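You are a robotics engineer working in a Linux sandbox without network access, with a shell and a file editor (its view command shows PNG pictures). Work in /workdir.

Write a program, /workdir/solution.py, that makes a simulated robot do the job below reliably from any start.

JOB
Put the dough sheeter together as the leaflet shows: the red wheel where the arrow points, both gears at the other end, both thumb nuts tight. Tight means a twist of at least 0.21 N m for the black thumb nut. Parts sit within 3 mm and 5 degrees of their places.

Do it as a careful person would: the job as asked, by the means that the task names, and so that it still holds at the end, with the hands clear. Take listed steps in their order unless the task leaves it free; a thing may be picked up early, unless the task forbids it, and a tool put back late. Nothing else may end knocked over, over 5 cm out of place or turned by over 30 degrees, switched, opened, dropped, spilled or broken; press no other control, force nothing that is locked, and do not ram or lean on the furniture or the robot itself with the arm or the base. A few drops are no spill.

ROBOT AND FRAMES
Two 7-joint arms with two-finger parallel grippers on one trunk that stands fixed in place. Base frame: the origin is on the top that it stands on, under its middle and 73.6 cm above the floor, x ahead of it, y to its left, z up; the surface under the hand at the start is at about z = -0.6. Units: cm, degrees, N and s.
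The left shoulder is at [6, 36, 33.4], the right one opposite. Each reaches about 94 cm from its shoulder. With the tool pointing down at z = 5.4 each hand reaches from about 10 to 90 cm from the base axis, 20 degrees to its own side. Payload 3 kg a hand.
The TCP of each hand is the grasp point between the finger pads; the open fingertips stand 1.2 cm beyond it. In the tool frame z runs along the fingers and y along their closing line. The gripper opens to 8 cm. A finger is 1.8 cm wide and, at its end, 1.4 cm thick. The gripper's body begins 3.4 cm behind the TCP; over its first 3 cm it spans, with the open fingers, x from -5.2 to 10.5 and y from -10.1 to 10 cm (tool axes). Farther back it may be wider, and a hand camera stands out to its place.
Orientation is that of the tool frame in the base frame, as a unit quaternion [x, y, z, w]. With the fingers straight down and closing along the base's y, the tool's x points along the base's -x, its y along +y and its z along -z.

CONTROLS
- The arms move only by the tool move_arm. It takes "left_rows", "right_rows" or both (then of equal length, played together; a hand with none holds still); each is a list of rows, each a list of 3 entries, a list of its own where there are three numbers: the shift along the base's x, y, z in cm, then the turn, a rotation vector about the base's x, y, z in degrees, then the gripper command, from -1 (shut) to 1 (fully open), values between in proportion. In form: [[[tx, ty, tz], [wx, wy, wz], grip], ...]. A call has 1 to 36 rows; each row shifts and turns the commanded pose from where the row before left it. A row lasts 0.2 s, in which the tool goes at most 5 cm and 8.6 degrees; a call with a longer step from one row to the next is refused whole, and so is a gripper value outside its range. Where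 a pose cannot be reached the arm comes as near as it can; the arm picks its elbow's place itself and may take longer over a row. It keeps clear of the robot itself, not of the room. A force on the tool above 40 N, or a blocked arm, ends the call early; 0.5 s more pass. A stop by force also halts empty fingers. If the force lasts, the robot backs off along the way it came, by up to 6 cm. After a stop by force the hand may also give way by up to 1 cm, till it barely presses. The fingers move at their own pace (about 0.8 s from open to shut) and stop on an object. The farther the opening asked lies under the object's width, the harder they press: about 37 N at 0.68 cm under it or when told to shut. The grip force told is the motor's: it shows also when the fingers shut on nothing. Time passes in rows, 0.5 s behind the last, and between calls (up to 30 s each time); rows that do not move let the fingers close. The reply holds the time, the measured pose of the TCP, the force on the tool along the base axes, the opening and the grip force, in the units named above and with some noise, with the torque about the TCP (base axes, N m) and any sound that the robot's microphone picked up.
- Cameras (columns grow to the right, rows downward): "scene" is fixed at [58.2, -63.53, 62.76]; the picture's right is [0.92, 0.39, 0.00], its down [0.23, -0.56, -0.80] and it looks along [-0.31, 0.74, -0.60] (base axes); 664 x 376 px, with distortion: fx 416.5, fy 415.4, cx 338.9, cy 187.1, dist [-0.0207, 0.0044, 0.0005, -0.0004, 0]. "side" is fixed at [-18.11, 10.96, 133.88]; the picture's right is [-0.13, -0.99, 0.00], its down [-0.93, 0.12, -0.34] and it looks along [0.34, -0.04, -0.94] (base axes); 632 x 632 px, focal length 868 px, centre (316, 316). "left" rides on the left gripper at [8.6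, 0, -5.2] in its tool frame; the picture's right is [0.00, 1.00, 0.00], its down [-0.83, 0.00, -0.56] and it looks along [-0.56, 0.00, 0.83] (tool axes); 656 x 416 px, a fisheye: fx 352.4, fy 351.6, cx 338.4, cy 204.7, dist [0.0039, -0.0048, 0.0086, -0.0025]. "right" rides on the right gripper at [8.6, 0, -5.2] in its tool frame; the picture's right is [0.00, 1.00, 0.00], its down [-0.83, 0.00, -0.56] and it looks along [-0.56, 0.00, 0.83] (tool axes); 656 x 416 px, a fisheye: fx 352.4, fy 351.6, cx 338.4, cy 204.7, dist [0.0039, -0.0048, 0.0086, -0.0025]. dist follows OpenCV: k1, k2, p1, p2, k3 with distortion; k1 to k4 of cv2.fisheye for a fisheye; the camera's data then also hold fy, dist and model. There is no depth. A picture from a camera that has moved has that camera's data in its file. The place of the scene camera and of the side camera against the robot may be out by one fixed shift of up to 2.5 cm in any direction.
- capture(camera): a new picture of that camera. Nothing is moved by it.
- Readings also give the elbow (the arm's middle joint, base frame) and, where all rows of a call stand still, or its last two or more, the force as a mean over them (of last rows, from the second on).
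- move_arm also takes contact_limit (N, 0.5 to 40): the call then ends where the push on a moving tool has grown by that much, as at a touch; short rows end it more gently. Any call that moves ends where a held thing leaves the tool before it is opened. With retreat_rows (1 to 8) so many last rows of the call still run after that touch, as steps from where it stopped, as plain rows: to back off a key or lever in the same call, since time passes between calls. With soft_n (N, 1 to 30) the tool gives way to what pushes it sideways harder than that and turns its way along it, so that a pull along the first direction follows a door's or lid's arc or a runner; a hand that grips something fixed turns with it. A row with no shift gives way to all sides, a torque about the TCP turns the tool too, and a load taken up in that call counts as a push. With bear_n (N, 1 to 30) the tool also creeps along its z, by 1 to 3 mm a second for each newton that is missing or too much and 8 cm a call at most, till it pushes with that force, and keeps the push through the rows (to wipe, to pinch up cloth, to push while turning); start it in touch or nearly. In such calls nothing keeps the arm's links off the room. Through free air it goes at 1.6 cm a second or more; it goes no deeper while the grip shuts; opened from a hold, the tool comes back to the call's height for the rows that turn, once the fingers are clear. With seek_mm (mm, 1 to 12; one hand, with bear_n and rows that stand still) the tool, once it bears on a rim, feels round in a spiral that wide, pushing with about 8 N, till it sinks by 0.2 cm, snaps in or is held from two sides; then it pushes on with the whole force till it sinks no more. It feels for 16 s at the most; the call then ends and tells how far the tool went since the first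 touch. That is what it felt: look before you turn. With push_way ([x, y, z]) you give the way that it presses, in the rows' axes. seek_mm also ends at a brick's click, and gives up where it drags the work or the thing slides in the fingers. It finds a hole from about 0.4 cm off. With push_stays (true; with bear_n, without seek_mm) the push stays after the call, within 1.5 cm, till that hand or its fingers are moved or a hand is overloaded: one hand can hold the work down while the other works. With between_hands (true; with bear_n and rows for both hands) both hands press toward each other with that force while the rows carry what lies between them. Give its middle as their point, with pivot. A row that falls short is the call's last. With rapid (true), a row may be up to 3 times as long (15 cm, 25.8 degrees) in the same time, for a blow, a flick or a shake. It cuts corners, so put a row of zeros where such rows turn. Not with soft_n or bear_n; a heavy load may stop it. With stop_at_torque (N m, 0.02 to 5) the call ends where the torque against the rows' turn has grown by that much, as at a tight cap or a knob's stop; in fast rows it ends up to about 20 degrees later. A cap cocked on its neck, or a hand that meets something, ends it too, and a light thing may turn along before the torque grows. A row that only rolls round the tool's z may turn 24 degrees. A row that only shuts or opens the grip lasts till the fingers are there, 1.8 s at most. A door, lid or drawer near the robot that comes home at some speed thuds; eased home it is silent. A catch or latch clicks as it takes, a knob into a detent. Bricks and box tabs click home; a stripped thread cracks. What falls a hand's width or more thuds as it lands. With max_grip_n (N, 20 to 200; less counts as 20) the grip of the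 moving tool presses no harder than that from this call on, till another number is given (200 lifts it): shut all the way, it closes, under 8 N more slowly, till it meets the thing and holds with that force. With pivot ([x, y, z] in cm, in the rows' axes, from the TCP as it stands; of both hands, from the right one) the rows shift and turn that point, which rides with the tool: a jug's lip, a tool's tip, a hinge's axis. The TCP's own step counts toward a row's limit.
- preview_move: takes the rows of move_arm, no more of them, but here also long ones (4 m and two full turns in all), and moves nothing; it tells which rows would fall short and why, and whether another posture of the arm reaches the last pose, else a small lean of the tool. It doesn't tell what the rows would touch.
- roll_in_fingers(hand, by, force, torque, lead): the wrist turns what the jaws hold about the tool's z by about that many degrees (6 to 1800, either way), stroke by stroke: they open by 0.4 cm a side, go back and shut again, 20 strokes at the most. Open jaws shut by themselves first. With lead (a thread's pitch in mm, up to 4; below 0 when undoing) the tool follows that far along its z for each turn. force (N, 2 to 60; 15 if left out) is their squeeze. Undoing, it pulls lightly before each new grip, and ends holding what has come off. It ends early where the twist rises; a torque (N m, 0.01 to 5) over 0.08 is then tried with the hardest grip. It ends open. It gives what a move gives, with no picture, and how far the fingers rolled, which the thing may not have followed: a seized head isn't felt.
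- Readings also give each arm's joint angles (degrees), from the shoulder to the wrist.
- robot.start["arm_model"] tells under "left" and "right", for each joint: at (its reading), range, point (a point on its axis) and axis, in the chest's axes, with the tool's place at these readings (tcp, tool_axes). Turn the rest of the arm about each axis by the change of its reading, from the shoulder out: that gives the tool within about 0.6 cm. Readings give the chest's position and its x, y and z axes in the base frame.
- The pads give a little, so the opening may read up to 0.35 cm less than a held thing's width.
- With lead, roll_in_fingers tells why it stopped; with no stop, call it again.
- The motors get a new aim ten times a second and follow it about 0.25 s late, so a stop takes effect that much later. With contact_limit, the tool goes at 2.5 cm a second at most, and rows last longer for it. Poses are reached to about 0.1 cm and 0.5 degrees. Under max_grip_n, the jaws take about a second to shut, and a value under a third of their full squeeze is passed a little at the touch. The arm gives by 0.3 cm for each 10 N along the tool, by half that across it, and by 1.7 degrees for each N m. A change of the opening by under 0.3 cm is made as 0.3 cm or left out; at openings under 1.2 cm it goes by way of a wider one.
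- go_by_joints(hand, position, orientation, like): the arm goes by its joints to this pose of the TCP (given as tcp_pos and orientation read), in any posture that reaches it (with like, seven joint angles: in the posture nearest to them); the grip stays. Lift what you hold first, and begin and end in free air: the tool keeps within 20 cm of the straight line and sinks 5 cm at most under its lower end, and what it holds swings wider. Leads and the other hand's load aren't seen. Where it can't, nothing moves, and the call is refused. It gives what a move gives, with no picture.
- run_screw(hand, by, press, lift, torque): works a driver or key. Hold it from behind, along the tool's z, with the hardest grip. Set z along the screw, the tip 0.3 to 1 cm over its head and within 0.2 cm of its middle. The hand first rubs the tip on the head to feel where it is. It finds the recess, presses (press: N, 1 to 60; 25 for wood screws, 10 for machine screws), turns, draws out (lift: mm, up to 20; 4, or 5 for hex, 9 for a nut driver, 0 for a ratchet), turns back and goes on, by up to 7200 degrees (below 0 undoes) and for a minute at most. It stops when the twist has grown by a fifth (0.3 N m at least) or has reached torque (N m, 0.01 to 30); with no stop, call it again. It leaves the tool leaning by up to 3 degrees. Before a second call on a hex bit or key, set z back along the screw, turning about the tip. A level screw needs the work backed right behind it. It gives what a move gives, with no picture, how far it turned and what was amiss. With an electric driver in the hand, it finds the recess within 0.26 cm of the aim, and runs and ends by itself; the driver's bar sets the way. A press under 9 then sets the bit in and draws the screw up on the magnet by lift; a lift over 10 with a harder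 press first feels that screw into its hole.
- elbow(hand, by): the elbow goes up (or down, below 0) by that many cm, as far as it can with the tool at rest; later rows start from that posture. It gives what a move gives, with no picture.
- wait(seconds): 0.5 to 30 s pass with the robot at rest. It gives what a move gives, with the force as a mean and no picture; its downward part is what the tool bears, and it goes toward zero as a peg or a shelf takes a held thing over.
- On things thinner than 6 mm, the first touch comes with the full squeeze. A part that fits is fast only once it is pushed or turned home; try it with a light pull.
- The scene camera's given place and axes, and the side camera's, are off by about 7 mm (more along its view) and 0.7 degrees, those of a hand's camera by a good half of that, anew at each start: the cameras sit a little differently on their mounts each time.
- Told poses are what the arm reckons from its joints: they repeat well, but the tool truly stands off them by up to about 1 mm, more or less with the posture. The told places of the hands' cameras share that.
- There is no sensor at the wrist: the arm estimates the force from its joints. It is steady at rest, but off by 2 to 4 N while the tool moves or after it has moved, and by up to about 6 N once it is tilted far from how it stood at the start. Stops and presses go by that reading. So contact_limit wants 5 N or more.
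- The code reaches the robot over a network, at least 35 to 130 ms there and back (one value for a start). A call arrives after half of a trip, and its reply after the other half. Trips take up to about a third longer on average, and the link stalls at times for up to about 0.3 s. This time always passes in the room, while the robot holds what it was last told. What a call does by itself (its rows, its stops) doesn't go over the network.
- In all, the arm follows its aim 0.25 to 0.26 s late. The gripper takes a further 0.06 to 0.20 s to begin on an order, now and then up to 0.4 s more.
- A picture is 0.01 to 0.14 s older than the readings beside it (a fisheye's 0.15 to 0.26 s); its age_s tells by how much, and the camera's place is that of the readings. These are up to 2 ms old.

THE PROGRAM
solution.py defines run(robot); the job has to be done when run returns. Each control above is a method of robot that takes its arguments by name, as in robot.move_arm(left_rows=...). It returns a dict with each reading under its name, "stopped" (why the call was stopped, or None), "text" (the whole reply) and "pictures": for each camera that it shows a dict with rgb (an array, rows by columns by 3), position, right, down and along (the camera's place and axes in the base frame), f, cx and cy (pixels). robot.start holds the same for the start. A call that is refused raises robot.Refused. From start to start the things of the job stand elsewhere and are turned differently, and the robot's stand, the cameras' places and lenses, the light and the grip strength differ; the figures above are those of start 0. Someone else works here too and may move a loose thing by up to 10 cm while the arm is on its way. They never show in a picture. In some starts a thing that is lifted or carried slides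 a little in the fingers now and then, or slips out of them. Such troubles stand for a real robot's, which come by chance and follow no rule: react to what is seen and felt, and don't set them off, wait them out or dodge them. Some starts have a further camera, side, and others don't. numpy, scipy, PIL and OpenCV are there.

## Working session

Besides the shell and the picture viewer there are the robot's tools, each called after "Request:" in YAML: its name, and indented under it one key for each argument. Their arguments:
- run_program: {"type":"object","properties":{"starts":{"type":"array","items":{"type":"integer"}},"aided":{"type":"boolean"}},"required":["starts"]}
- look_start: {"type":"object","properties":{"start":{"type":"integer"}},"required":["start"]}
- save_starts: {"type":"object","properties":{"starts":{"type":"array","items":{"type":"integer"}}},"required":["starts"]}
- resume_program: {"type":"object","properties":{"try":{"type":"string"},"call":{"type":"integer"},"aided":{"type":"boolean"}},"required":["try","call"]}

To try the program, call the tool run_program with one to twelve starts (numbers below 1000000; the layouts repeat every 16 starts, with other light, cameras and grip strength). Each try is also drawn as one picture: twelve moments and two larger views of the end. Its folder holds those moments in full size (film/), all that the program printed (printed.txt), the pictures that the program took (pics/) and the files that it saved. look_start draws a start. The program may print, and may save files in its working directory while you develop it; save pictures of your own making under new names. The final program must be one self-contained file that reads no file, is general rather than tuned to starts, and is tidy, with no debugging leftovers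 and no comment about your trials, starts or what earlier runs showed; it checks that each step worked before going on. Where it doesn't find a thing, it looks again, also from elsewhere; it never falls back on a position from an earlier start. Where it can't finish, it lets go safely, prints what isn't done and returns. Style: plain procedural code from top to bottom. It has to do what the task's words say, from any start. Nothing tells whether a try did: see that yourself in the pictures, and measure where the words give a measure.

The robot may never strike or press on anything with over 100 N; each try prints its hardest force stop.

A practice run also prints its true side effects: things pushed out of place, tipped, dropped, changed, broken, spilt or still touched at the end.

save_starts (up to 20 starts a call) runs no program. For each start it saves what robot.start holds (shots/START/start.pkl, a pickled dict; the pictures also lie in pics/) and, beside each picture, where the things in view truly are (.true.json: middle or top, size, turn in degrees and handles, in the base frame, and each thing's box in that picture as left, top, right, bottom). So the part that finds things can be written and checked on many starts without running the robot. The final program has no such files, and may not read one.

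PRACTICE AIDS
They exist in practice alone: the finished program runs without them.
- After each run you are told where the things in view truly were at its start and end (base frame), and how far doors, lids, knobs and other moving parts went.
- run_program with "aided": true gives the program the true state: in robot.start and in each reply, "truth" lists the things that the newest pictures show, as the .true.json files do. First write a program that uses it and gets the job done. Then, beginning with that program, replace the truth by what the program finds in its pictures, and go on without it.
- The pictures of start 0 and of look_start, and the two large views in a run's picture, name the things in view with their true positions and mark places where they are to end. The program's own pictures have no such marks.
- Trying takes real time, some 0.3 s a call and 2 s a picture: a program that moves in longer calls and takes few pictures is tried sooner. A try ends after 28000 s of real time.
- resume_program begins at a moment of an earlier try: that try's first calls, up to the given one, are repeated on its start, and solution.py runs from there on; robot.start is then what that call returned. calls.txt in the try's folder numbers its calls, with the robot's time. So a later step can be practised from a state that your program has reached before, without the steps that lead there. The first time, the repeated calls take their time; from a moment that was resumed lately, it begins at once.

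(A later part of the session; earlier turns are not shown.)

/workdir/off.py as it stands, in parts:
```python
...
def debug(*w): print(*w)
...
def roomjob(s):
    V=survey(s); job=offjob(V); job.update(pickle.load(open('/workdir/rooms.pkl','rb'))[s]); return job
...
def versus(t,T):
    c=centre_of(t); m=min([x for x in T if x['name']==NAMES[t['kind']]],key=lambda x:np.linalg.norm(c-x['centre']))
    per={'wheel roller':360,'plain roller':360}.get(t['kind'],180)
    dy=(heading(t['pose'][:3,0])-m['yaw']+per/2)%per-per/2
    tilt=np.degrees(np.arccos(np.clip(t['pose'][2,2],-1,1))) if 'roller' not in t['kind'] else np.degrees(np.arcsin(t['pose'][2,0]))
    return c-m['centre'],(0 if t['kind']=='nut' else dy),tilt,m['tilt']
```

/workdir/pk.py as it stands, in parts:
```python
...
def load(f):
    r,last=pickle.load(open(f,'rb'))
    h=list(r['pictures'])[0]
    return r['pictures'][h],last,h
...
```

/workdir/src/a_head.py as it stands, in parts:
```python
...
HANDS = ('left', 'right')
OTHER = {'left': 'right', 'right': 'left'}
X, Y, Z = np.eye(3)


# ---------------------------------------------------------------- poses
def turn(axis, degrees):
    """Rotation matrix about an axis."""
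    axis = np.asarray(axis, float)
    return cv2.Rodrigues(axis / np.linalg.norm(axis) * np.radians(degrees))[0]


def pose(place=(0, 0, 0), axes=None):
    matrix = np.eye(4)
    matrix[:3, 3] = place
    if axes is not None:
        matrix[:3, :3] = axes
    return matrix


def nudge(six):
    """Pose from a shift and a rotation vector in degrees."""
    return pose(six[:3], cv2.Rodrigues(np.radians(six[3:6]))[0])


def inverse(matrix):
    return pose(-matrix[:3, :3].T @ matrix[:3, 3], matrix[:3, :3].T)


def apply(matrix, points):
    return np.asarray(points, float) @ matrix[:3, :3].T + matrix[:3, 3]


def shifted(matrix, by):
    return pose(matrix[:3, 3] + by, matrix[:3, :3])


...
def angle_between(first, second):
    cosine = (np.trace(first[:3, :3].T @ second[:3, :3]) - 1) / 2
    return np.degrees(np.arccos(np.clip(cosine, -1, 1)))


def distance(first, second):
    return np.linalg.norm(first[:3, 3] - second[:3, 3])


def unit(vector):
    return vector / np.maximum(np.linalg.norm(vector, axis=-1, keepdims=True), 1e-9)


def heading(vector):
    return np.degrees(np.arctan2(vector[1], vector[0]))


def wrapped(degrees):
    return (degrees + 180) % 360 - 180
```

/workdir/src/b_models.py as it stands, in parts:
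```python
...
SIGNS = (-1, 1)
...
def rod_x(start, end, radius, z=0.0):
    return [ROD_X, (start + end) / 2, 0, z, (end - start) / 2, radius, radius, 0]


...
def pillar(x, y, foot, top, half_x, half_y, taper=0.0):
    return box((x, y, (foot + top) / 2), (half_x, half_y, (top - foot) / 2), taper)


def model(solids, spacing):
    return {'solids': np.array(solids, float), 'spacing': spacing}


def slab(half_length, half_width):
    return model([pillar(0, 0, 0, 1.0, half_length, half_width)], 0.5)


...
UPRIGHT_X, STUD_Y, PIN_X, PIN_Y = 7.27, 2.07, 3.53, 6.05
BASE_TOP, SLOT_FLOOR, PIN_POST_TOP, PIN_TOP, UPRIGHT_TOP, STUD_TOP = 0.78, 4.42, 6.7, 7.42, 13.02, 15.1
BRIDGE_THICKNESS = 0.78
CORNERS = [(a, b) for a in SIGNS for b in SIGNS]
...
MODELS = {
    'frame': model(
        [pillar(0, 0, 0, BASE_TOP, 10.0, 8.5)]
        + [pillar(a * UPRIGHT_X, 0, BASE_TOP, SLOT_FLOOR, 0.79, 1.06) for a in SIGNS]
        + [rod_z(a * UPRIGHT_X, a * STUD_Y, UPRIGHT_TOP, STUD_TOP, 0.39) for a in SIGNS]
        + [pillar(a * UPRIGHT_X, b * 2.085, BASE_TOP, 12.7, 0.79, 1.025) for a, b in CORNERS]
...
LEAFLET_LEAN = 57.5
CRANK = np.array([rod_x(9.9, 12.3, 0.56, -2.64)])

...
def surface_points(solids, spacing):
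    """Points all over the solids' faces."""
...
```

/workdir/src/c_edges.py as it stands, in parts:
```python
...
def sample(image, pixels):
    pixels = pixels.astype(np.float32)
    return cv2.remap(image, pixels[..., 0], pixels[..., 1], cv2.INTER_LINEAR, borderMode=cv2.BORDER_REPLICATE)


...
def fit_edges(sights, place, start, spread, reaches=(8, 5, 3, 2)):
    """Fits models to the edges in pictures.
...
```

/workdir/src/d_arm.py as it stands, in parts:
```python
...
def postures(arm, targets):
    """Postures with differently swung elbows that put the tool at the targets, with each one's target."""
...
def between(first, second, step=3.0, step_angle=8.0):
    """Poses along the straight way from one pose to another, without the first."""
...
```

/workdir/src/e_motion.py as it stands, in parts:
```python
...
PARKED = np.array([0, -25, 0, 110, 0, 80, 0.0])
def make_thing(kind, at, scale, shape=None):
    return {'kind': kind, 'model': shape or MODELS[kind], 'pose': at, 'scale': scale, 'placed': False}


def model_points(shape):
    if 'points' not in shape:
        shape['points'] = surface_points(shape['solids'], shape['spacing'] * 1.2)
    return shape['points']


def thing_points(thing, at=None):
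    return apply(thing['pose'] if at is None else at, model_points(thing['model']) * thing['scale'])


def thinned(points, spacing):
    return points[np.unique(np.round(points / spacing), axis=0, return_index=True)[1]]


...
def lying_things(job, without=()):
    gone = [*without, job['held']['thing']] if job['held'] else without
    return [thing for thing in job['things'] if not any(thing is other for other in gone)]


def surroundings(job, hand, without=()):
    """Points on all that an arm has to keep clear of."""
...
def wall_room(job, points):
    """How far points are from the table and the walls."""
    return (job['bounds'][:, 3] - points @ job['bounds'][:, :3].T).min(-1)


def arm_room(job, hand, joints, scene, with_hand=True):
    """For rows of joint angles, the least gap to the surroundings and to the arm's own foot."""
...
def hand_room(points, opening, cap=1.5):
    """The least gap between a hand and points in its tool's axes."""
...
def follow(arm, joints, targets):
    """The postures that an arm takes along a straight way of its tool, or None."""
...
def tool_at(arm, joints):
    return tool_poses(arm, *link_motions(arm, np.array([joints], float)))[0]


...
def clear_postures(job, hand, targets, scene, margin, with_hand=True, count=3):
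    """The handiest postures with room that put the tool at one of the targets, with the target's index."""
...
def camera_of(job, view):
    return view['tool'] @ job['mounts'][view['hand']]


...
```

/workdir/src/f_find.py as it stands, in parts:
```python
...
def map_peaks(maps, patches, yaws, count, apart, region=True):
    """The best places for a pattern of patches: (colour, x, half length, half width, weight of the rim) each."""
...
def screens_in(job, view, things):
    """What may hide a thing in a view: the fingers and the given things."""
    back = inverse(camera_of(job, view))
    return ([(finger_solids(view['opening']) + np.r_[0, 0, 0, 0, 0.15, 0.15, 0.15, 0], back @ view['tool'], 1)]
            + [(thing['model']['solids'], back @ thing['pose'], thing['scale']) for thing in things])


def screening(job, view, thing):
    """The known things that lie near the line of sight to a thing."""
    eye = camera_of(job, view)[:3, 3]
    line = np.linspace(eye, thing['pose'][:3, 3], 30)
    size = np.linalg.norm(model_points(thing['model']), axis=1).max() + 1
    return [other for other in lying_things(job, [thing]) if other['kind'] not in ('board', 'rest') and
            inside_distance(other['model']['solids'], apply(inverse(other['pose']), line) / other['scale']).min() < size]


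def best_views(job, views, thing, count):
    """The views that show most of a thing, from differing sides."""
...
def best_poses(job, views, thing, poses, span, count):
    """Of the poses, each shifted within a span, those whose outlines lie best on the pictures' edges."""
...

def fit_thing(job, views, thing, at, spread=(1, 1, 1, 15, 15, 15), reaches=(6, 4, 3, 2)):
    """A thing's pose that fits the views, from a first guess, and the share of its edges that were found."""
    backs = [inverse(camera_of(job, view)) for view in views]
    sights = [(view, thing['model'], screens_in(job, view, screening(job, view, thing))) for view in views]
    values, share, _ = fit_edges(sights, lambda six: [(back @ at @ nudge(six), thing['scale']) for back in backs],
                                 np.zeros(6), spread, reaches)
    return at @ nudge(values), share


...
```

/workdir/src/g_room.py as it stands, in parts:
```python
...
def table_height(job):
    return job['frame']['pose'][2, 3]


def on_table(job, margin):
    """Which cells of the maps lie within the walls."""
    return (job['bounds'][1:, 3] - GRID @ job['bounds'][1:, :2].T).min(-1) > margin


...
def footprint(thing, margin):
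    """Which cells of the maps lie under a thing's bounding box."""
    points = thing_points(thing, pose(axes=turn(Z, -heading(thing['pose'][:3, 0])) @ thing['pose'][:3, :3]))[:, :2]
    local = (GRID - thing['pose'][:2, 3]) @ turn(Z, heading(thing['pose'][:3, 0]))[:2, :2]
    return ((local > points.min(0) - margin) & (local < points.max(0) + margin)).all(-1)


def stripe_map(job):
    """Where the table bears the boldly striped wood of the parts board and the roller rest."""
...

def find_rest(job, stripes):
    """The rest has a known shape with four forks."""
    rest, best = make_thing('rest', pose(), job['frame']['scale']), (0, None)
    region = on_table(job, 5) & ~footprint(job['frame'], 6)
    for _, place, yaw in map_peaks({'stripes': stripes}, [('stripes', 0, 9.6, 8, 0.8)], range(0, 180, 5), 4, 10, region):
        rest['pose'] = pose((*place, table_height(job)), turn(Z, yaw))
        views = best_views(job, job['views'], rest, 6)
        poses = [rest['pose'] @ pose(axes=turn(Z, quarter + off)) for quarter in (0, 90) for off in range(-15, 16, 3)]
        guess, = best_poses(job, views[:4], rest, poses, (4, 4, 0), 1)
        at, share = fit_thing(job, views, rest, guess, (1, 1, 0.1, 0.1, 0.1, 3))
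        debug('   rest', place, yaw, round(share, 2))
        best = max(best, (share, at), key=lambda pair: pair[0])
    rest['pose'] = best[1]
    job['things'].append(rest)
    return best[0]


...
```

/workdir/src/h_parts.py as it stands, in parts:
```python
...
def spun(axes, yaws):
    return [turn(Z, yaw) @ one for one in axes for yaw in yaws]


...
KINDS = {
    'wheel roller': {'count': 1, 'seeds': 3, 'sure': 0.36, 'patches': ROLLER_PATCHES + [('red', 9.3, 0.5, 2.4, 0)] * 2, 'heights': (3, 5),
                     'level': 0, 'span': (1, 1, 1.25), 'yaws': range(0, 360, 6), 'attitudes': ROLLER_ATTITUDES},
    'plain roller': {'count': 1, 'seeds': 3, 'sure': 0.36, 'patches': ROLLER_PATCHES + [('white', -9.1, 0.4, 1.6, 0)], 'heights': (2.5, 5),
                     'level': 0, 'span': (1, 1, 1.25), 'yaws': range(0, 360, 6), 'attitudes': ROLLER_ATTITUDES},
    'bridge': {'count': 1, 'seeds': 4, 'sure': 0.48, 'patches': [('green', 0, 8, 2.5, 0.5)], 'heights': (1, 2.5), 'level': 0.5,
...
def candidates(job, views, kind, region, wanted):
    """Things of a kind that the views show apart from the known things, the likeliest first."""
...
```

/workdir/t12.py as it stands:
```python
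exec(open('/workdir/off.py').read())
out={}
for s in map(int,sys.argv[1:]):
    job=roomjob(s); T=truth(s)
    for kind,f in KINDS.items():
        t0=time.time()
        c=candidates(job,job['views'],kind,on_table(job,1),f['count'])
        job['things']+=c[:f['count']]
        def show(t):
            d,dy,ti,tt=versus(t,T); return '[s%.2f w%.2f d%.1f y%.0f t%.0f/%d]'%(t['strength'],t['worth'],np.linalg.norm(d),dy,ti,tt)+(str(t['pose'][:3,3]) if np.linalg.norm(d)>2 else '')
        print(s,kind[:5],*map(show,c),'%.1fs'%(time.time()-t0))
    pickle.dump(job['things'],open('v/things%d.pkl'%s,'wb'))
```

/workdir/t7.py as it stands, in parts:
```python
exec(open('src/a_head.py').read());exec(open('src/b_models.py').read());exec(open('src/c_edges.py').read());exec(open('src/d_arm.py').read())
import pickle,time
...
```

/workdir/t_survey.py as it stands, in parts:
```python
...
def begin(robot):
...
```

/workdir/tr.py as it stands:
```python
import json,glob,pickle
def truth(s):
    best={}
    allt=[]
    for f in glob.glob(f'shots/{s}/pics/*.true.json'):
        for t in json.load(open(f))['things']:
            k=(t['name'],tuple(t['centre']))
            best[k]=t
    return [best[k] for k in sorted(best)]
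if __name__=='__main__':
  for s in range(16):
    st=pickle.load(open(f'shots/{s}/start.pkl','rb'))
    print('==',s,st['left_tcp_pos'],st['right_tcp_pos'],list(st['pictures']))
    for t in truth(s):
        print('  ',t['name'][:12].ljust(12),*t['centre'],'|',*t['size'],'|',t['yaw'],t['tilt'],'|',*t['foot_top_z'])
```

View /workdir/v/b0.png

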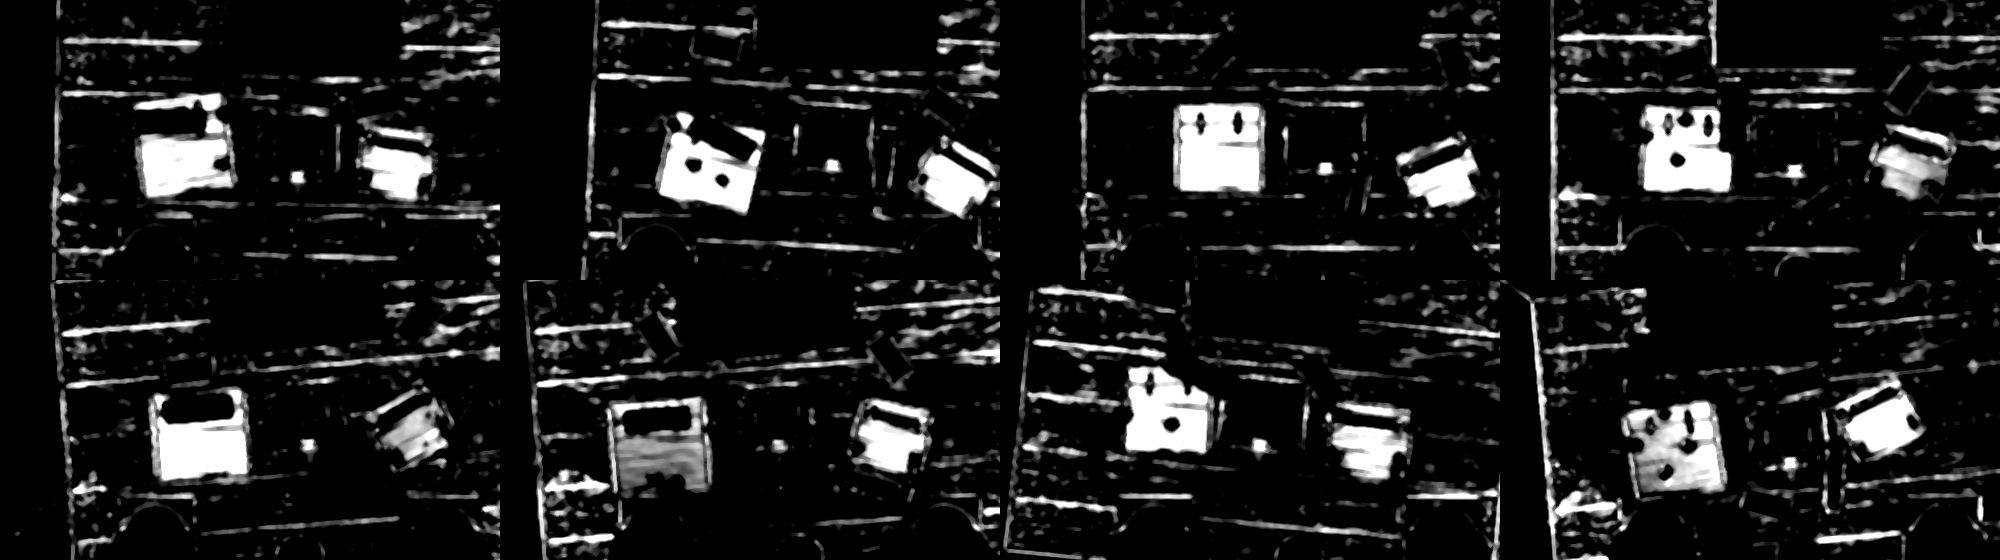

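```bash
cd /workdir; python3 - <<'E'
s=open('src/g_room.py').read()
s=s[:s.index('def find_rest')]+'''def striped_patch(job, stripes, region):
    """The pose and half sizes of the largest striped rectangle in a region."""
    (_, place, _), = map_peaks({'stripes': stripes}, [('stripes', 0, 8, 8, 0)], [0], 1, 1, region)
    steps, best = np.arange(-20, 20, CELL), (-np.inf, None, None)
    spots = np.stack(np.meshgrid(steps, steps, indexing='ij'), -1)
    for yaw in np.arange(0, 90, 1.5):
        cells = (place + spots @ turn(Z, yaw)[:2, :2].T - GRID[0, 0]) / CELL
        local, spans = sample(stripes * region, cells[..., ::-1]) - 0.36, [slice(50, 110)] * 2
        for axis in (0, 1, 0, 1):
            sums = np.r_[0, np.cumsum((local[:, spans[1]] if axis == 0 else local[spans[0]].T).sum(1))]
            first, last = np.indices((len(sums),) * 2)
            gain = np.where(np.abs((last - first) * CELL - 20) < 6, sums[last] - sums[first], -np.inf)
            spans[axis] = slice(*np.unravel_index(gain.argmax(), gain.shape))
        low, high = (steps[0] + CELL * (np.array(ends) - 0.5) for ends in zip(*[(span.start, span.stop) for span in spans]))
        at = pose((*place, table_height(job)), turn(Z, yaw)) @ pose((*(low + high) / 2, 0))
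        best = max(best, (gain.max(), at, (high - low) / 2 - 0.4), key=lambda trial: trial[0])
    return best[1:]


def find_stands(job):
    """Finds the roller rest by its forks and takes the other striped patch for the board."""
    stripes = stripe_map(job)
    filled, region, patches = stripes.copy(), on_table(job, 0) & ~footprint(job['frame'], 0), []
    for thing in job['things']:
        if thing['kind'] in KINDS and thing_points(thing)[:, 2].min() > table_height(job) + 0.6:
            filled[footprint(thing, 0.5) & (stripes < 0.6)] = 0.6
    for _ in range(2):
        at, half = striped_patch(job, filled, region)
        region = region & ~footprint(make_thing('board', at, 1.0, parts_board(*half)), 1)
        rest = make_thing('rest', at, job['frame']['scale'])
        views = best_views(job, job['views'], rest, 6)
        poses = [at @ pose(axes=turn(Z, quarter + off)) for quarter in (0, 90) for off in range(-9, 10, 3)]
        guess, = best_poses(job, views[:4], rest, poses, (3, 3, 0), 1)
        rest['pose'], share = fit_thing(job, views, rest, guess, (1, 1, 0.1, 0.1, 0.1, 3))
        patches.append((share, rest, at, half))
    (_, _, at, half), (_, rest, _, _) = sorted(patches, key=lambda patch: patch[0])
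    debug('stands', [(round(patch[0], 2), patch[3]) for patch in patches])
    boards = [make_thing('board', at @ pose(axes=turn(Z, 90 * quarter)), 1.0, parts_board(*np.roll(half, quarter)))
              for quarter in range(4)]

    def stripes_on_rails(board):
        points = thing_points(board)
        cells = (points[points[:, 2] > table_height(job) + 1.5, :2] - GRID[0, 0]) / CELL
        return sample(stripes, cells[None, :, ::-1]).mean()

    job['things'] += [rest, min(boards, key=stripes_on_rails)]
'''
open('src/g_room.py','w').write(s)
s=open('src/b_models.py').read()
s=s.replace('''def slab(half_length, half_width):
    return model([pillar(0, 0, 0, 1.0, half_length, half_width)], 0.5)
''','''def parts_board(half_length, half_width):
    return model([pillar(0, 0, 0, 1.0, half_length, half_width)]
                 + [pillar(a * 4.95, half_width - 4.8, 1.0, 1.85, 0.6, 3.1) for a in SIGNS], 0.4)
''')
open('src/b_models.py','w').write(s)
E
cat > t16.py <<'E'
exec(open('/workdir/off.py').read())
ims=[];im2=[]
for s in map(int,sys.argv[1:]):
    job=roomjob(s); job['things']=pickle.load(open('v/things%d.pkl'%s,'rb')); job['frame']=job['things'][0]
    t0=time.time(); find_stands(job); r,b=job['things'][-2:]
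    pr=[t for t in job['things'] if t['kind']=='plain roller'][0]
    tb=[t for t in truth(s) if 'board' in t['name']]
    print(s,apply(inverse(r['pose']),pr['pose'][:3,3]),'board',b['pose'][:2,3],b['model']['solids'][0,4:6]*2,round(heading(b['pose'][:3,0])),[(t['centre'][:2],t['size'][:2],t['yaw']) for t in tb],round(time.time()-t0))
    pickle.dump(job['things'],open('v/all%d.pkl'%s,'wb'))
E
export OMP_NUM_THREADS=1; python3 t16.py 0 1 2 3 4 5 6 7 > v/a.txt & python3 t16.py 8 9 10 11 12 13 14 15 > v/b.txt; wait; cat v/a.txt v/b.txt | sed 's/array//g' | paste - -
```

```text
stands [(0.26, ([11.47, 11.35])), (0.49, ([8.1 , 7.97]))]	0 [-0.01 -4.61  4.92] board [33.81 28.6 ] [22.7  22.95] -83 [([33.7, 29.1], [23.0, 22.7], -82.0)] 2
stands [(0.22, ([11.6 , 10.22])), (0.55, ([8.6 , 7.72]))]	1 [-0.03 -4.32  4.8 ] board [29.31 22.45] [23.2  20.45] -102 [([29.1, 21.9], [23.8, 20.2], -103.0)] 1
stands [(0.26, ([10.6 , 10.85])), (0.5, ([7.35, 8.35]))]	2 [-0.04 -4.51  4.9 ] board [32.88 20.12] [21.7 21.2] -90 [] 2
stands [(0.29, ([11.22, 10.1 ])), (0.4, ([8.97, 7.6 ]))]	3 [-0.05 -4.8   5.43] board [32.62 28.19] [22.45 20.2 ] -92 [([32.3, 27.9], [22.7, 19.6], -92.0)] 2
stands [(0.22, ([ 9.85, 11.47])), (0.39, ([7.85, 6.72]))]	4 [-0.06 -4.65  4.85] board [30.63 25.12] [22.95 19.7 ] -86 [] 1
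stands [(0.42, ([7.72, 7.97])), (0.27, ([ 8.72, 11.97]))]	5 [ 0.17 -4.42  4.84] board [30.56 35.16] [23.95 17.45] -86 [] 2
stands [(0.21, ([10.35, 12.1 ])), (0.52, ([8.6 , 8.47]))]	6 [-0.04 -4.89  5.24] board [39.29 32.3 ] [20.7 24.2] -95 [] 2
stands [(0.25, ([10.22, 11.35])), (0.44, ([7.97, 8.85]))]	7 [-0.05 -4.42  4.92] board [27.82 31.14] [22.7  20.45] -83 [] 2
stands [(0.31, ([10.97, 11.35])), (0.48, ([8.35, 8.35]))]	8 [-0.07 -4.71  5.05] board [33.9  34.49] [21.95 22.7 ] -95 [([34.2, 34.1], [24.3, 21.5], -95.0)] 2
stands [(0.27, ([10.85, 11.22])), (0.23, ([6.72, 8.47]))]	9 [-53.53  -3.03   4.99] board [ 34.6  -15.45] [16.95 13.45] -66 [([25.4, 38.9], [23.0, 21.1], -84.0)] 1
stands [(0.31, ([11.6 , 11.47])), (0.48, ([7.6 , 7.97]))]	10 [-0.06 -4.92  5.28] board [32.58 42.04] [23.2  22.95] -93 [([33.1, 42.3], [24.3, 21.3], -94.0)] 2
stands [(0.21, ([10.85, 10.72])), (0.47, ([6.72, 8.22]))]	11 [ 0.02 -4.44  4.54] board [36.15 30.73] [21.7  21.45] -93 [([35.9, 30.2], [22.6, 21.2], -94.0)] 2
stands [(0.27, ([11.35, 11.22])), (0.46, ([7.6, 8.1]))]	12 [-0.04 -4.38  4.74] board [30.24 23.61] [22.45 22.7 ] -87 [([30.8, 23.3], [22.7, 21.7], -85.0)] 2
stands [(0.22, ([10.1 , 10.35])), (0.46, ([7.47, 7.47]))]	13 [-0.02 -4.21  4.58] board [34.62 26.88] [20.7 20.2] -90 [([34.5, 27.1], [22.0, 20.0], -90.0)] 2
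stands [(0.21, ([11.22, 10.22])), (0.52, ([7.72, 7.85]))]	14 [ 0.03 -4.45  4.54] board [31.8  42.89] [20.45 22.45] -69 [([31.6, 42.9], [22.6, 22.3], -69.0)] 2
stands [(0.2, ([11.35, 10.6 ])), (0.43, ([8.35, 9.47]))]	15 [-0.02 -4.77  4.99] board [29.02 36.16] [22.7 21.2] -104 [([29.1, 36.3], [24.3, 20.8], -103.0)] 1
```

```bash
cd /workdir; python3 - <<'E'
s=open('src/g_room.py').read()
s=s[:s.index('def find_stands')]+'''def find_stands(job):
    """Finds the roller rest by its forks, under a roller or in a striped patch; the other patch is the board."""
    stripes = stripe_map(job)
    filled, region, seeds = stripes.copy(), on_table(job, 0) & ~footprint(job['frame'], 0), []
    for thing in job['things']:
        if thing['kind'] in KINDS and thing_points(thing)[:, 2].min() > table_height(job) + 0.6:
            filled[footprint(thing, 0.5) & (stripes < 0.6)] = 0.6
            if 'roller' in thing['kind']:
                under = pose((*thing['pose'][:2, 3], table_height(job)), turn(Z, heading(thing['pose'][:3, 0])))
                seeds += [under @ pose((0, a * 4.56, 0)) for a in SIGNS]
    at, half = striped_patch(job, filled, region)
    seeds += [at, striped_patch(job, filled, region & ~footprint(make_thing('board', at, 1.0, parts_board(*half)), 1))[0]]
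    rest, fits = make_thing('rest', at, job['frame']['scale']), []
    for rest['pose'] in seeds:
        views = best_views(job, job['views'], rest, 6)
        poses = [rest['pose'] @ pose(axes=turn(Z, quarter + off)) for quarter in (0, 90) for off in range(-9, 10, 3)]
        guess, = best_poses(job, views[:4], rest, poses, (3, 3, 0), 1)
        fits.append(fit_thing(job, views, rest, guess, (1, 1, 0.1, 0.1, 0.1, 3)))
    rest['pose'] = max(fits, key=lambda fit: fit[1])[0]
    at, half = striped_patch(job, filled, region & ~footprint(rest, 1))
    boards = [make_thing('board', at @ pose(axes=turn(Z, 90 * quarter)), 1.0,
                         parts_board(*np.maximum(np.roll(half, quarter) + (0.6, -0.1), 10))) for quarter in range(4)]

    def stripes_on_rails(board):
        points = thing_points(board)
        cells = (points[points[:, 2] > table_height(job) + 1.5, :2] - GRID[0, 0]) / CELL
        return sample(stripes, cells[None, :, ::-1]).mean()

    job['things'] += [rest, min(boards, key=stripes_on_rails)]
'''
open('src/g_room.py','w').write(s)
E
export OMP_NUM_THREADS=1; python3 t16.py 0 1 2 3 4 5 6 7 > v/a.txt & python3 t16.py 8 9 10 11 12 13 14 15 > v/b.txt; wait; cat v/a.txt v/b.txt | sed 's/array//g'
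```

```text
0 [0.01 4.62 5.01] board [33.81 28.6 ] [23.9  22.75] -83 [([33.7, 29.1], [23.0, 22.7], -82.0)] 3
1 [-0.03 -4.32  4.8 ] board [29.31 22.45] [24.4  20.25] -102 [([29.1, 21.9], [23.8, 20.2], -103.0)] 2
2 [-0.04 -4.51  4.9 ] board [32.88 20.12] [22.9 21. ] -90 [] 2
3 [0.05 4.8  5.43] board [32.62 28.19] [23.65 20.  ] -92 [([32.3, 27.9], [22.7, 19.6], -92.0)] 2
4 [-0.06 -4.65  4.85] board [30.63 25.12] [24.15 20.  ] -86 [] 2
5 [-0.17  4.42  4.84] board [30.56 35.16] [25.15 20.  ] -86 [] 2
6 [-0.04 -4.89  5.24] board [39.29 32.3 ] [21.9 24. ] -95 [] 2
7 [-0.05 -4.42  4.92] board [27.82 31.14] [23.9  20.25] -83 [] 3
8 [-0.07 -4.71  5.05] board [33.9  34.49] [23.15 22.5 ] -95 [([34.2, 34.1], [24.3, 21.5], -95.0)] 2
9 [0.05 4.67 4.98] board [25.65 38.86] [23.65 21.5 ] -81 [([25.4, 38.9], [23.0, 21.1], -84.0)] 3
10 [-0.06 -4.92  5.28] board [32.58 42.04] [24.4  22.75] -93 [([33.1, 42.3], [24.3, 21.3], -94.0)] 3
11 [ 0.02 -4.44  4.54] board [36.15 30.73] [22.9  21.25] -93 [([35.9, 30.2], [22.6, 21.2], -94.0)] 3
12 [0.04 4.38 4.74] board [30.24 23.61] [23.65 22.5 ] -87 [([30.8, 23.3], [22.7, 21.7], -85.0)] 2
13 [-0.02 -4.21  4.58] board [34.62 26.88] [21.9 20. ] -90 [([34.5, 27.1], [22.0, 20.0], -90.0)] 2
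14 [-0.03  4.45  4.54] board [31.8  42.89] [21.65 22.25] -69 [([31.6, 42.9], [22.6, 22.3], -69.0)] 2
15 [0.01 4.76 4.98] board [29.02 36.16] [23.9 21. ] -104 [([29.1, 36.3], [24.3, 20.8], -103.0)] 3
```

```bash
cd /workdir; python3 - <<'E'
s=open('src/a_head.py').read()
s=s.replace("X, Y, Z = np.eye(3)\n","X, Y, Z = np.eye(3)\nDOWN = np.diag([-1.0, 1.0, -1.0])\n")
s=s.replace('''def wrapped(degrees):''','''def slant(vector):
    """How far a direction is from straight up."""
    return np.degrees(np.arccos(np.clip(vector[2], -1, 1)))


def wrapped(degrees):''')
open('src/a_head.py','w').write(s)
s=open('src/b_models.py').read()
s=s.replace("CRANK = np.array([rod_x(9.9, 12.3, 0.56, -2.64)])","CRANK_SWEEP = np.array([rod_x(9.9, 12.3, 3.2)])")
open('src/b_models.py','w').write(s)
s=open('src/e_motion.py').read()
s=s.replace('''        shape['points'] = surface_points(shape['solids'], shape['spacing'] * 1.2)
''','''        solids = np.r_[shape['solids'], CRANK_SWEEP] if shape is MODELS['wheel roller'] else shape['solids']
        shape['points'] = surface_points(solids, shape['spacing'] * 1.2)
''')
open('src/e_motion.py','w').write(s)
s=open('src/f_find.py').read()
s=s.replace('''def fit_thing(job, views, thing, at, spread=(1, 1, 1, 15, 15, 15), reaches=(6, 4, 3, 2)):
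    """A thing's pose that fits the views, from a first guess, and the share of its edges that were found."""
    backs = [inverse(camera_of(job, view)) for view in views]
    sights = [(view, thing['model'], screens_in(job, view, screening(job, view, thing))) for view in views]
    values, share, _ = fit_edges(sights, lambda six: [(back @ at @ nudge(six), thing['scale']) for back in backs],
                                 np.zeros(6), spread, reaches)
    return at @ nudge(values), share
''','''def fit_thing(job, views, thing, at, spread=(1, 1, 1, 15, 15, 15), reaches=(6, 4, 3, 2), about=None):
    """A thing's pose that fits the views, from a first guess, and the share of its edges that were found.

    spread tells how far the guess may be off along and about the axes of the pose about, or the base's.
    """
    about = pose(at[:3, 3]) if about is None else about
    backs, rest = [inverse(camera_of(job, view)) @ about for view in views], inverse(about) @ at
    sights = [(view, thing['model'], screens_in(job, view, screening(job, view, thing))) for view in views]
    values, share, _ = fit_edges(sights, lambda six: [(back @ nudge(six) @ rest, thing['scale']) for back in backs],
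                                 np.zeros(6), spread, reaches)
    return about @ nudge(values) @ rest, share
''')
s=s.replace('''    return [other for other in lying_things(job, [thing]) if other['kind'] not in ('board', 'rest') and
''','''    return [other for other in job['things'] if other is not thing and other['kind'] != 'board' and
''')
open('src/f_find.py','w').write(s)
E
cat > src/i_grips.py <<'E'


# ---------------------------------------------------------------- planning grips

# The leaflet's steps: what is fitted, its name, and its place in the frame.
STEPS = ([('wheel roller', 'wheel roller', (0, 0, SLOT_FLOOR + 1.0))]
         + [('block', 'lower block', (a * UPRIGHT_X, 0, SLOT_FLOOR + 3.07)) for a in SIGNS]
         + [('plain roller', 'plain roller', (0, 0, SLOT_FLOOR + 5.14))]
         + [('block', 'upper block', (a * UPRIGHT_X, 0, SLOT_FLOOR + 7.21)) for a in SIGNS]
         + [('bridge', 'bridge', (0, 0, UPRIGHT_TOP))]
         + [('nut', 'thumb nut', (a * UPRIGHT_X, a * STUD_Y, UPRIGHT_TOP + BRIDGE_THICKNESS + 0.75)) for a in SIGNS]
         + [('plate', 'feed plate', (0, a * PIN_Y, PIN_POST_TOP)) for a in SIGNS])
HALF_TURNS = [np.eye(3), turn(Z, 180)]
ROLLS = [turn(X, roll) for roll in range(-45, 46, 15)]
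SYMMETRIES = {'wheel roller': ROLLS, 'plain roller': ROLLS, 'bridge': HALF_TURNS, 'plate': HALF_TURNS,
              'block': HALF_TURNS + [turn(X, 180), turn(Y, 180)], 'nut': spun([np.eye(3)], range(0, 360, 20))}
# The faces that a part can be set down on, from the right one to the worst.
FACES = {'block': [[np.eye(3), turn(X, 180)], [turn(axis, 90 * a) for axis in (X, Y) for a in SIGNS]],
         'nut': [[np.eye(3)], [turn(Y, 90 * a) for a in SIGNS], [turn(Y, 180)]],
         'plate': [[np.eye(3)], [turn(Y, 90 * a) for a in SIGNS], [turn(Y, 180)]]}
LEAST_GAP, STEEPEST = 0.2, 56


def grip_family(scale, width, closings, spots, offsets, pitches, exact=True):
    """Grips that put a spot of the part at an offset from the TCP; spots and offsets end with a cost."""
    return [{'tool': pose(np.multiply(spot[:3], scale), closing @ turn(Y, pitch)) @ pose((-aside, 0, -depth)),
             'width': width * scale, 'cost': spot[3] + cost, 'exact': exact}
            for closing in closings for spot in spots for aside, depth, cost in offsets for pitch in pitches]


def make_grips(kind, scale):
    """The ways to hold a part. With an exact grip it can go to its place; the others only serve to lay it elsewhere."""
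    across, along = [half @ DOWN for half in HALF_TURNS], [turn(Z, 90 * a) @ DOWN for a in SIGNS]
    middle, pitches, around = [(0, 0, 0, 0)], range(-40, 41, 10), range(-180, 180, 10)
    if 'roller' in kind:
        balance = 0.5 if kind == 'wheel roller' else -0.3
        grips = grip_family(scale, 4.04, across, [(x, 0, 0, 1.5 * abs(x - balance)) for x in np.arange(-3, 3.1, 0.75)],
                            [(0, 0, 0)], range(-40, 41, 5))
    elif kind == 'bridge':
        grips = grip_family(scale, 1.38, across[:1], [(x, 0, 1.75, 1.5 * abs(x)) for x in range(-2, 3)],
                            [(0, 0.55, 0), (0, 0.9, 1)], pitches)
    elif kind == 'plate':
        grips = grip_family(scale, 0.49, along, [(5.405, y, 1.6, abs(y)) for y in (-1.8, -0.9, 0, 0.9, 1.8)],
                            [(0, 0.55, 0), (0, 0.9, 1.5)], pitches)
        grips += grip_family(scale, 5.66, across, [(0, 0, 0.3, 0), (5.3, 0, 1.2, 1)], [(0, 0.5, 0), (0, 1.1, 1)], around, False)
    elif kind == 'nut':
        grips = grip_family(scale, 2.86, across[:1], [(0, 0, 0.2, 0)], [(0, 0.65, 0), (0, 0.95, 2)], [0])
        grips += grip_family(scale, 2.86, across[:1], [(0, 0, 0.1, 0)], [(0, 0.3, 0), (0, 0.75, 1)], around, False)
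    else:
        offsets = [(aside, depth, 2 * abs(aside) + cost) for aside in (-0.45, 0, 0.45)
                   for depth, cost in ((0.55, 0), (0.85, 0.3), (1.15, 1.5))]
        grips = grip_family(scale, 2.24, along[:1], middle, offsets, range(-90, 90, 10))
        offsets = [(aside, depth, 2 * abs(aside) + 2 * depth) for aside in (-0.45, 0, 0.45) for depth in (0.55, 1.1, 1.5)]
        grips += grip_family(scale, 2.78, across[:1], middle, offsets, range(-90, 90, 10), False)
        grips += grip_family(scale, 2.14, [turn(X, 90) @ DOWN], middle, offsets[3:6], range(-90, 90, 10), False)
        for skew in (15, 30, 45, 60, 75, 105, 120, 135, 150, 165):
            width = 2.24 * abs(np.sin(np.radians(skew))) + 2.78 * abs(np.cos(np.radians(skew)))
            grips += grip_family(scale, width, [turn(Z, skew) @ DOWN], [(0, 0, 0, 3 + 8 * abs(np.sin(np.radians(2 * skew))))],
                                 offsets[3:5], range(-50, 51, 10), False)
    points = model_points(MODELS[kind]) * scale
    return [grip for grip in grips if hand_room(apply(inverse(grip['tool']), points), grip['width'] + 0.4) > 0.12]


def points_near(scene, place, radius=24):
    return scene['points'][scene['tree'].query_ball_point(place, radius)]


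def tool_gap(job, points, tool, opening, cap=1.0):
    """The least gap between a hand at a pose and the points, the table or the walls."""
    tips = np.array([(0.9 * a, b * (opening / 2 + 1.42), 1.2) for a, b in CORNERS])
    walls = min(wall_room(job, apply(tool, job['hand points'])).min() - 0.3, wall_room(job, apply(tool, tips)).min())
    return hand_room(apply(inverse(tool), points), opening, min(cap, walls)) if walls > 0 else walls


def shaft_gap(job, points, tool, opening, least=LEAST_GAP):
    """The same for the whole way straight down to the pose."""
    gap = 1.0
    for height in (0, 1, 2, 3.5, 5, 7, 9, 11.5, 14):
        gap = tool_gap(job, points, shifted(tool, Z * height), opening, gap)
        if gap < least:
            break
    return gap


def tilt_cost(tool):
    return (slant(-tool[:3, 2]) / 14) ** 2


def ways_in(job, scene, thing, goal, seat, width):
    """How a part that sits so in the hand can get to its place: cost, tool pose, and how far short the hand stops."""
    points, ways = points_near(scene, goal[:3, 3]), []
    shortfalls = np.arange(0, UPRIGHT_TOP * thing['scale'] + table_height(job) - goal[2, 3] - 0.7, 0.3)
    for symmetry in SYMMETRIES[thing['kind']]:
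        tool = goal @ pose(axes=symmetry) @ inverse(seat)
        if slant(-tool[:3, 2]) > 45 or ('roller' in thing['kind'] and abs(tool[2, 1]) > 0.14):
            continue
        for short in shortfalls if thing['kind'] == 'block' else [0]:
            gap = shaft_gap(job, points, shifted(tool, Z * short), width + 0.7)
            if gap >= LEAST_GAP:
                ways.append((tilt_cost(tool) + short + 0.8 / gap, tool, short))
                break
    return sorted(ways, key=lambda way: way[0])


def ways_to_take(job, scene, thing, grips, enough):
    """Grips for which the hand has room where the part lies: cost, grip, tool pose and opening."""
    points = np.concatenate([points_near(scene, thing['pose'][:3, 3]), thing_points(thing)])
    trials = [(grip, thing['pose'] @ pose(axes=symmetry) @ grip['tool'])
              for grip in grips for symmetry in SYMMETRIES[thing['kind']]]
    trials = [(grip['cost'] + tilt_cost(tool) + 20 * sum(distance(tool, old) < 1.5 and angle_between(tool, old) < 25
                                                         for old in job['failed']), grip, tool)
              for grip, tool in trials if slant(-tool[:3, 2]) < STEEPEST]
    ways = []
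    for cost, grip, tool in sorted(trials, key=lambda trial: trial[0]):
        options = []
        for slack in (0.7, 1.2, 2.0):
            opening = min(8, grip['width'] + slack)
            gap = shaft_gap(job, points, tool, opening)
            if gap < LEAST_GAP:
                break
            options.append((cost + 1.2 / gap + 1 / slack, grip, tool, opening))
        ways += sorted(options, key=lambda way: way[0])[:1]
        if len(ways) >= enough:
            break
    return sorted(ways, key=lambda way: way[0])


def free_height(job, scene, tool, cover, least):
    """How far over a pose the hand, with what it holds, is in free air."""
    for height in np.arange(least, 24, 1.5):
        if scene['tree'].query(apply(shifted(tool, Z * height), cover), distance_upper_bound=3)[0].min() > 2.2:
            break
    return height


def posture_over(job, hand, scene, tool, height):
    """A posture over a tool pose from which the arm can go straight down to it, or None."""
    above = shifted(tool, Z * height)
    for joints, _ in clear_postures(job, hand, [above], scene, 1.0, with_hand=False):
        way = follow(job['arms'][hand], joints, between(above, shifted(tool, -Z * 0.3)))
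        if way is not None and arm_room(job, hand, way, scene, with_hand=False).min() > 0.6:
            return joints
    return None


def hands_for(thing):
    return HANDS if thing['pose'][1, 3] > 0 else HANDS[::-1]


def planning_scene(job, hand, without):
    """The surroundings as they will be once the other arm has made way."""
    other, arm = OTHER[hand], job['arms'][OTHER[hand]]
    at = tool_at(arm, PARKED)
    parked = {other + '_joint angles': PARKED, other + '_tcp_pos': at[:3, 3],
              other + '_orientation': Rotation.from_matrix(at[:3, :3]).as_quat()}
    return surroundings({**job, 'reply': {**job['reply'], **parked}}, hand, without)


def plan_take(job, hand, scene, thing, grips, can_finish):
    """The best way to take a part with one of the grips that the arm reaches and can go on from."""
    tried = []
    for cost, grip, tool, opening in ways_to_take(job, scene, thing, grips, 60):
        if sum(angle_between(tool, old) < 18 for old in tried) >= 2:
            continue
        cover = np.concatenate([scene['cover'], thinned(thing_points(thing, inverse(tool) @ thing['pose']), 1)])
        height = free_height(job, scene, tool, cover, 6)
        joints = posture_over(job, hand, scene, tool, height)
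        if joints is None:
            tried.append(tool)
        elif can_finish(grip):
            return {'hand': hand, 'grip': grip, 'tool': tool, 'opening': opening, 'joints': joints, 'height': height, 'cost': cost}
    return None


def plan_fitting(job, thing, goal, without=()):
    """A way to take a part so that it can go straight to its place, or None."""
    for hand in hands_for(thing):
        scene, grips = planning_scene(job, hand, [thing, *without]), []
        for grip in job['grips'][thing['kind']]:
            ways = ways_in(job, scene, thing, goal, inverse(grip['tool']), grip['width']) if grip['exact'] else []
            if ways:
                grips.append({**grip, 'cost': grip['cost'] + ways[0][0], 'ways': ways})
        plan = plan_take(job, hand, scene, thing, grips, lambda grip: any(
            posture_over(job, hand, scene, tool, 11) is not None for _, tool, _ in grip['ways'][:4]))
        if plan:
            return plan
    return None
E
cat > t17.py <<'E'
exec(open('/workdir/off.py').read())
exec(open('/workdir/t_survey.py').read())
class R: pass
def planjob(s):
    r=R(); r.start=pickle.load(open('/workdir/shots/%d/start.pkl'%s,'rb')); job=begin(r)
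    job.update(pickle.load(open('/workdir/rooms.pkl','rb'))[s]); job['things']=pickle.load(open('v/all%d.pkl'%s,'rb')); job['frame']=job['things'][0]
    for t in job['things']:
        if t['kind'] in MODELS: t['model']=MODELS[t['kind']]
        if 'roller' in t['kind']:
            x=t['pose'][:3,0]; y=unit(np.cross(Z,x)); t['pose'][:3,:3]=np.c_[x,y,np.cross(x,y)]
        elif t['kind'] in KINDS and truth(s) and versus(t,truth(s))[3]==0: 
            up=1 if t['pose'][2,2]>0 else -1
            t['pose'][:3,:3]=turn(Z,heading(t['pose'][:3,0]))
    job['things']=[t for t in job['things'] if t['kind'] not in KINDS or np.linalg.norm(versus(t,truth(s))[0])<2]
    job['failed']=[]; job['grips']={k:make_grips(k,job['frame']['scale']) for k in KINDS}
    return job
if __name__=='__main__':
  for s in map(int,sys.argv[1:]):
    t0=time.time(); job=planjob(s); fr=job['frame']; print('==',s,round(time.time()-t0,1),{k:len(v) for k,v in job['grips'].items()} if s==0 else '')
    for kind,name,place in STEPS:
        t0=time.time(); goal=fr['pose']@pose(np.array(place)*fr['scale'])
        ts=[t for t in job['things'] if t['kind']==kind and not t['placed']]
        if not ts: continue
        t=ts[0]; p=plan_fitting(job,t,goal)
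        if p:
            w=p['grip']['ways'][0]
            print(name[:9].ljust(9),t['pose'][:2,3].round(0),p['hand'][0],'c%.1f'%p['cost'],'tilt %.0f/%.0f'%(slant(-p['tool'][:3,2]),slant(-w[1][:3,2])),'tcp',p['grip']['tool'][:3,3].round(1),'op+%.1f'%(p['opening']-p['grip']['width']),'h',p['height'],'short %.1f'%w[2],'%.1fs'%(time.time()-t0))
        else: print(name[:9].ljust(9),t['pose'][:3,3].round(1),'NONE','%.1fs'%(time.time()-t0))
        t['pose']=goal; t['placed']=True
E
export OMP_NUM_THREADS=1; python3 t17.py 0 > v/a.txt 2>&1 & python3 t17.py 1 > v/b.txt 2>&1; wait; cat v/a.txt v/b.txt
```

```text
== 0 1.9 {'wheel roller': 136, 'plain roller': 176, 'bridge': 61, 'plate': 321, 'block': 598, 'nut': 74}
wheel rol [ 13. -11.] l c4.5 tilt 0/5 tcp [0.8 0.  0. ] op+2.0 h 12.0 short 0.0 1.5s
lower blo [35.2 -3.9  1.4] NONE 7.6s
lower blo [27.7  6.8  1.3] NONE 7.8s
plain rol [ 34. -25.] r c3.2 tilt 0/0 tcp [-0.8  0.   0. ] op+2.0 h 6.0 short 0.0 3.1s
upper blo [41. 19.] l c5.5 tilt 0/0 tcp [0.  0.  1.2] op+2.0 h 6.0 short 0.6 1.9s
upper blo [18.  9.] l c5.9 tilt 0/0 tcp [0.  0.  0.8] op+2.0 h 7.5 short 0.6 2.8s
bridge    [39. 32.] l c4.1 tilt 0/0 tcp [0.  0.  2.7] op+2.0 h 6.0 short 0.0 2.1s
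thumb nut [29. 19.] r c5.2 tilt 0/0 tcp [0.  0.  0.9] op+2.0 h 6.0 short 0.0 2.1s
thumb nut [ 3.5 21.1 -0.1] NONE 0.8s
feed plat [ 44. -19.] r c6.6 tilt 10/10 tcp [5.4 0.2 2.5] op+2.0 h 6.0 short 0.0 3.3s
feed plat [46. -3.] r c6.7 tilt 10/10 tcp [5.4 0.2 2.5] op+2.0 h 6.0 short 0.0 2.8s
== 1 1.9 
wheel rol [ 28.3 -20.8   2.3] NONE 0.9s
lower blo [14.  4.] l c8.0 tilt 10/10 tcp [ 0.  -0.2  1.1] op+2.0 h 7.5 short 1.5 3.5s
lower blo [17. -6.] r c8.4 tilt 10/10 tcp [-0.   0.2  1.1] op+2.0 h 6.0 short 1.8 3.9s
plain rol [ 29. -41.] l c3.2 tilt 0/0 tcp [-0.7  0.   0. ] op+2.0 h 6.0 short 0.0 4.8s
upper blo [25. 19.] l c25.3 tilt 40/40 tcp [ 0.  -0.4  1.2] op+2.0 h 6.0 short 0.6 2.2s
upper blo [39. 32.] l c6.3 tilt 0/0 tcp [0.  0.  1.2] op+2.0 h 6.0 short 0.3 1.2s
bridge    [35. 19.] l c4.2 tilt 0/0 tcp [0.  0.  2.6] op+2.0 h 6.0 short 0.0 2.3s
thumb nut [49. -0.] r c5.7 tilt 0/0 tcp [0.  0.  1.1] op+2.0 h 6.0 short 0.0 0.5s
thumb nut [29. 26.] r c6.1 tilt 0/0 tcp [0.  0.  1.1] op+2.0 h 6.0 short 0.0 2.0s
feed plat [ 43. -36.] r c6.9 tilt 10/10 tcp [ 5.1 -0.2  2.4] op+2.0 h 6.0 short 0.0 2.6s
feed plat [58. 21.] l c6.9 tilt 10/10 tcp [ 5.1 -0.2  2.4] op+2.0 h 6.0 short 0.0 2.3s
```

```bash
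cd /workdir; cat > t18.py <<'E'
src=open('t17.py').read(); exec(src[:src.index("if __name__")])
job=planjob(1); job['things']=[]; job['bounds'][1:,3]=100
scene=planning_scene(job,'right',[])
arm=job['arms']['right']
for z in (2,):
  for x in range(44,-1,-4):
    row=''
    for y in range(-4,-64,-4):
        n=0;m=0
        for yaw in range(0,360,45):
            tool=pose((x,y,z),turn(Z,yaw)@DOWN)
            if tool_gap(job,scene['points'],tool,4)<0.2: continue
            j,_=postures(arm,[tool]); m+=len(j)>0
            n+=posture_over(job,'right',scene,tool,6) is not None
        row+=' %d/%d'%(n,m)
    print('%3d'%x,row)
j,_=postures(arm,[pose((29,-41,4),DOWN)]); print(j, arm_room(job,'right',j,scene,False))
E
OMP_NUM_THREADS=1 python3 t18.py
```

```text
 44  8/8 8/8 8/8 8/8 8/8 8/8 8/8 8/8 8/8 8/8 8/8 8/8 8/8 8/8 8/8
 40  8/8 8/8 8/8 8/8 8/8 8/8 8/8 8/8 7/8 8/8 8/8 8/8 8/8 8/8 8/8
 36  8/8 8/8 8/8 8/8 8/8 8/8 6/8 0/8 0/8 0/8 6/8 8/8 8/8 8/8 8/8
 32  8/8 8/8 8/8 7/8 0/8 0/8 0/8 0/8 0/8 0/8 0/8 0/8 0/8 7/8 8/8
 28  8/8 8/8 7/8 0/8 0/8 0/8 0/8 0/8 0/8 0/8 0/8 0/8 0/8 0/8 7/8
 24  8/8 8/8 0/8 0/8 0/8 0/3 0/4 0/2 0/2 0/2 0/4 0/3 0/8 0/8 0/8
 20  8/8 7/8 0/8 0/8 0/2 0/2 0/0 0/0 0/0 0/0 0/0 0/2 0/2 0/8 0/8
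 16  2/2 0/5 0/8 0/8 0/2 0/0 0/0 0/0 0/0 0/0 0/0 0/0 0/2 0/8 0/8
 12  0/0 0/5 0/6 0/3 0/0 0/0 0/0 0/0 0/0 0/0 0/0 0/0 0/0 0/3 0/8
  8  0/0 0/1 0/3 0/2 0/0 0/0 0/0 0/0 0/0 0/0 0/0 0/0 0/0 0/2 0/8
  4  0/0 0/0 0/3 0/2 0/0 0/0 0/0 0/0 0/0 0/0 0/0 0/0 0/0 0/2 0/8
  0  0/0 0/0 0/1 0/2 0/0 0/0 0/0 0/0 0/0 0/0 0/0 0/0 0/0 0/2 0/8
[] []
```

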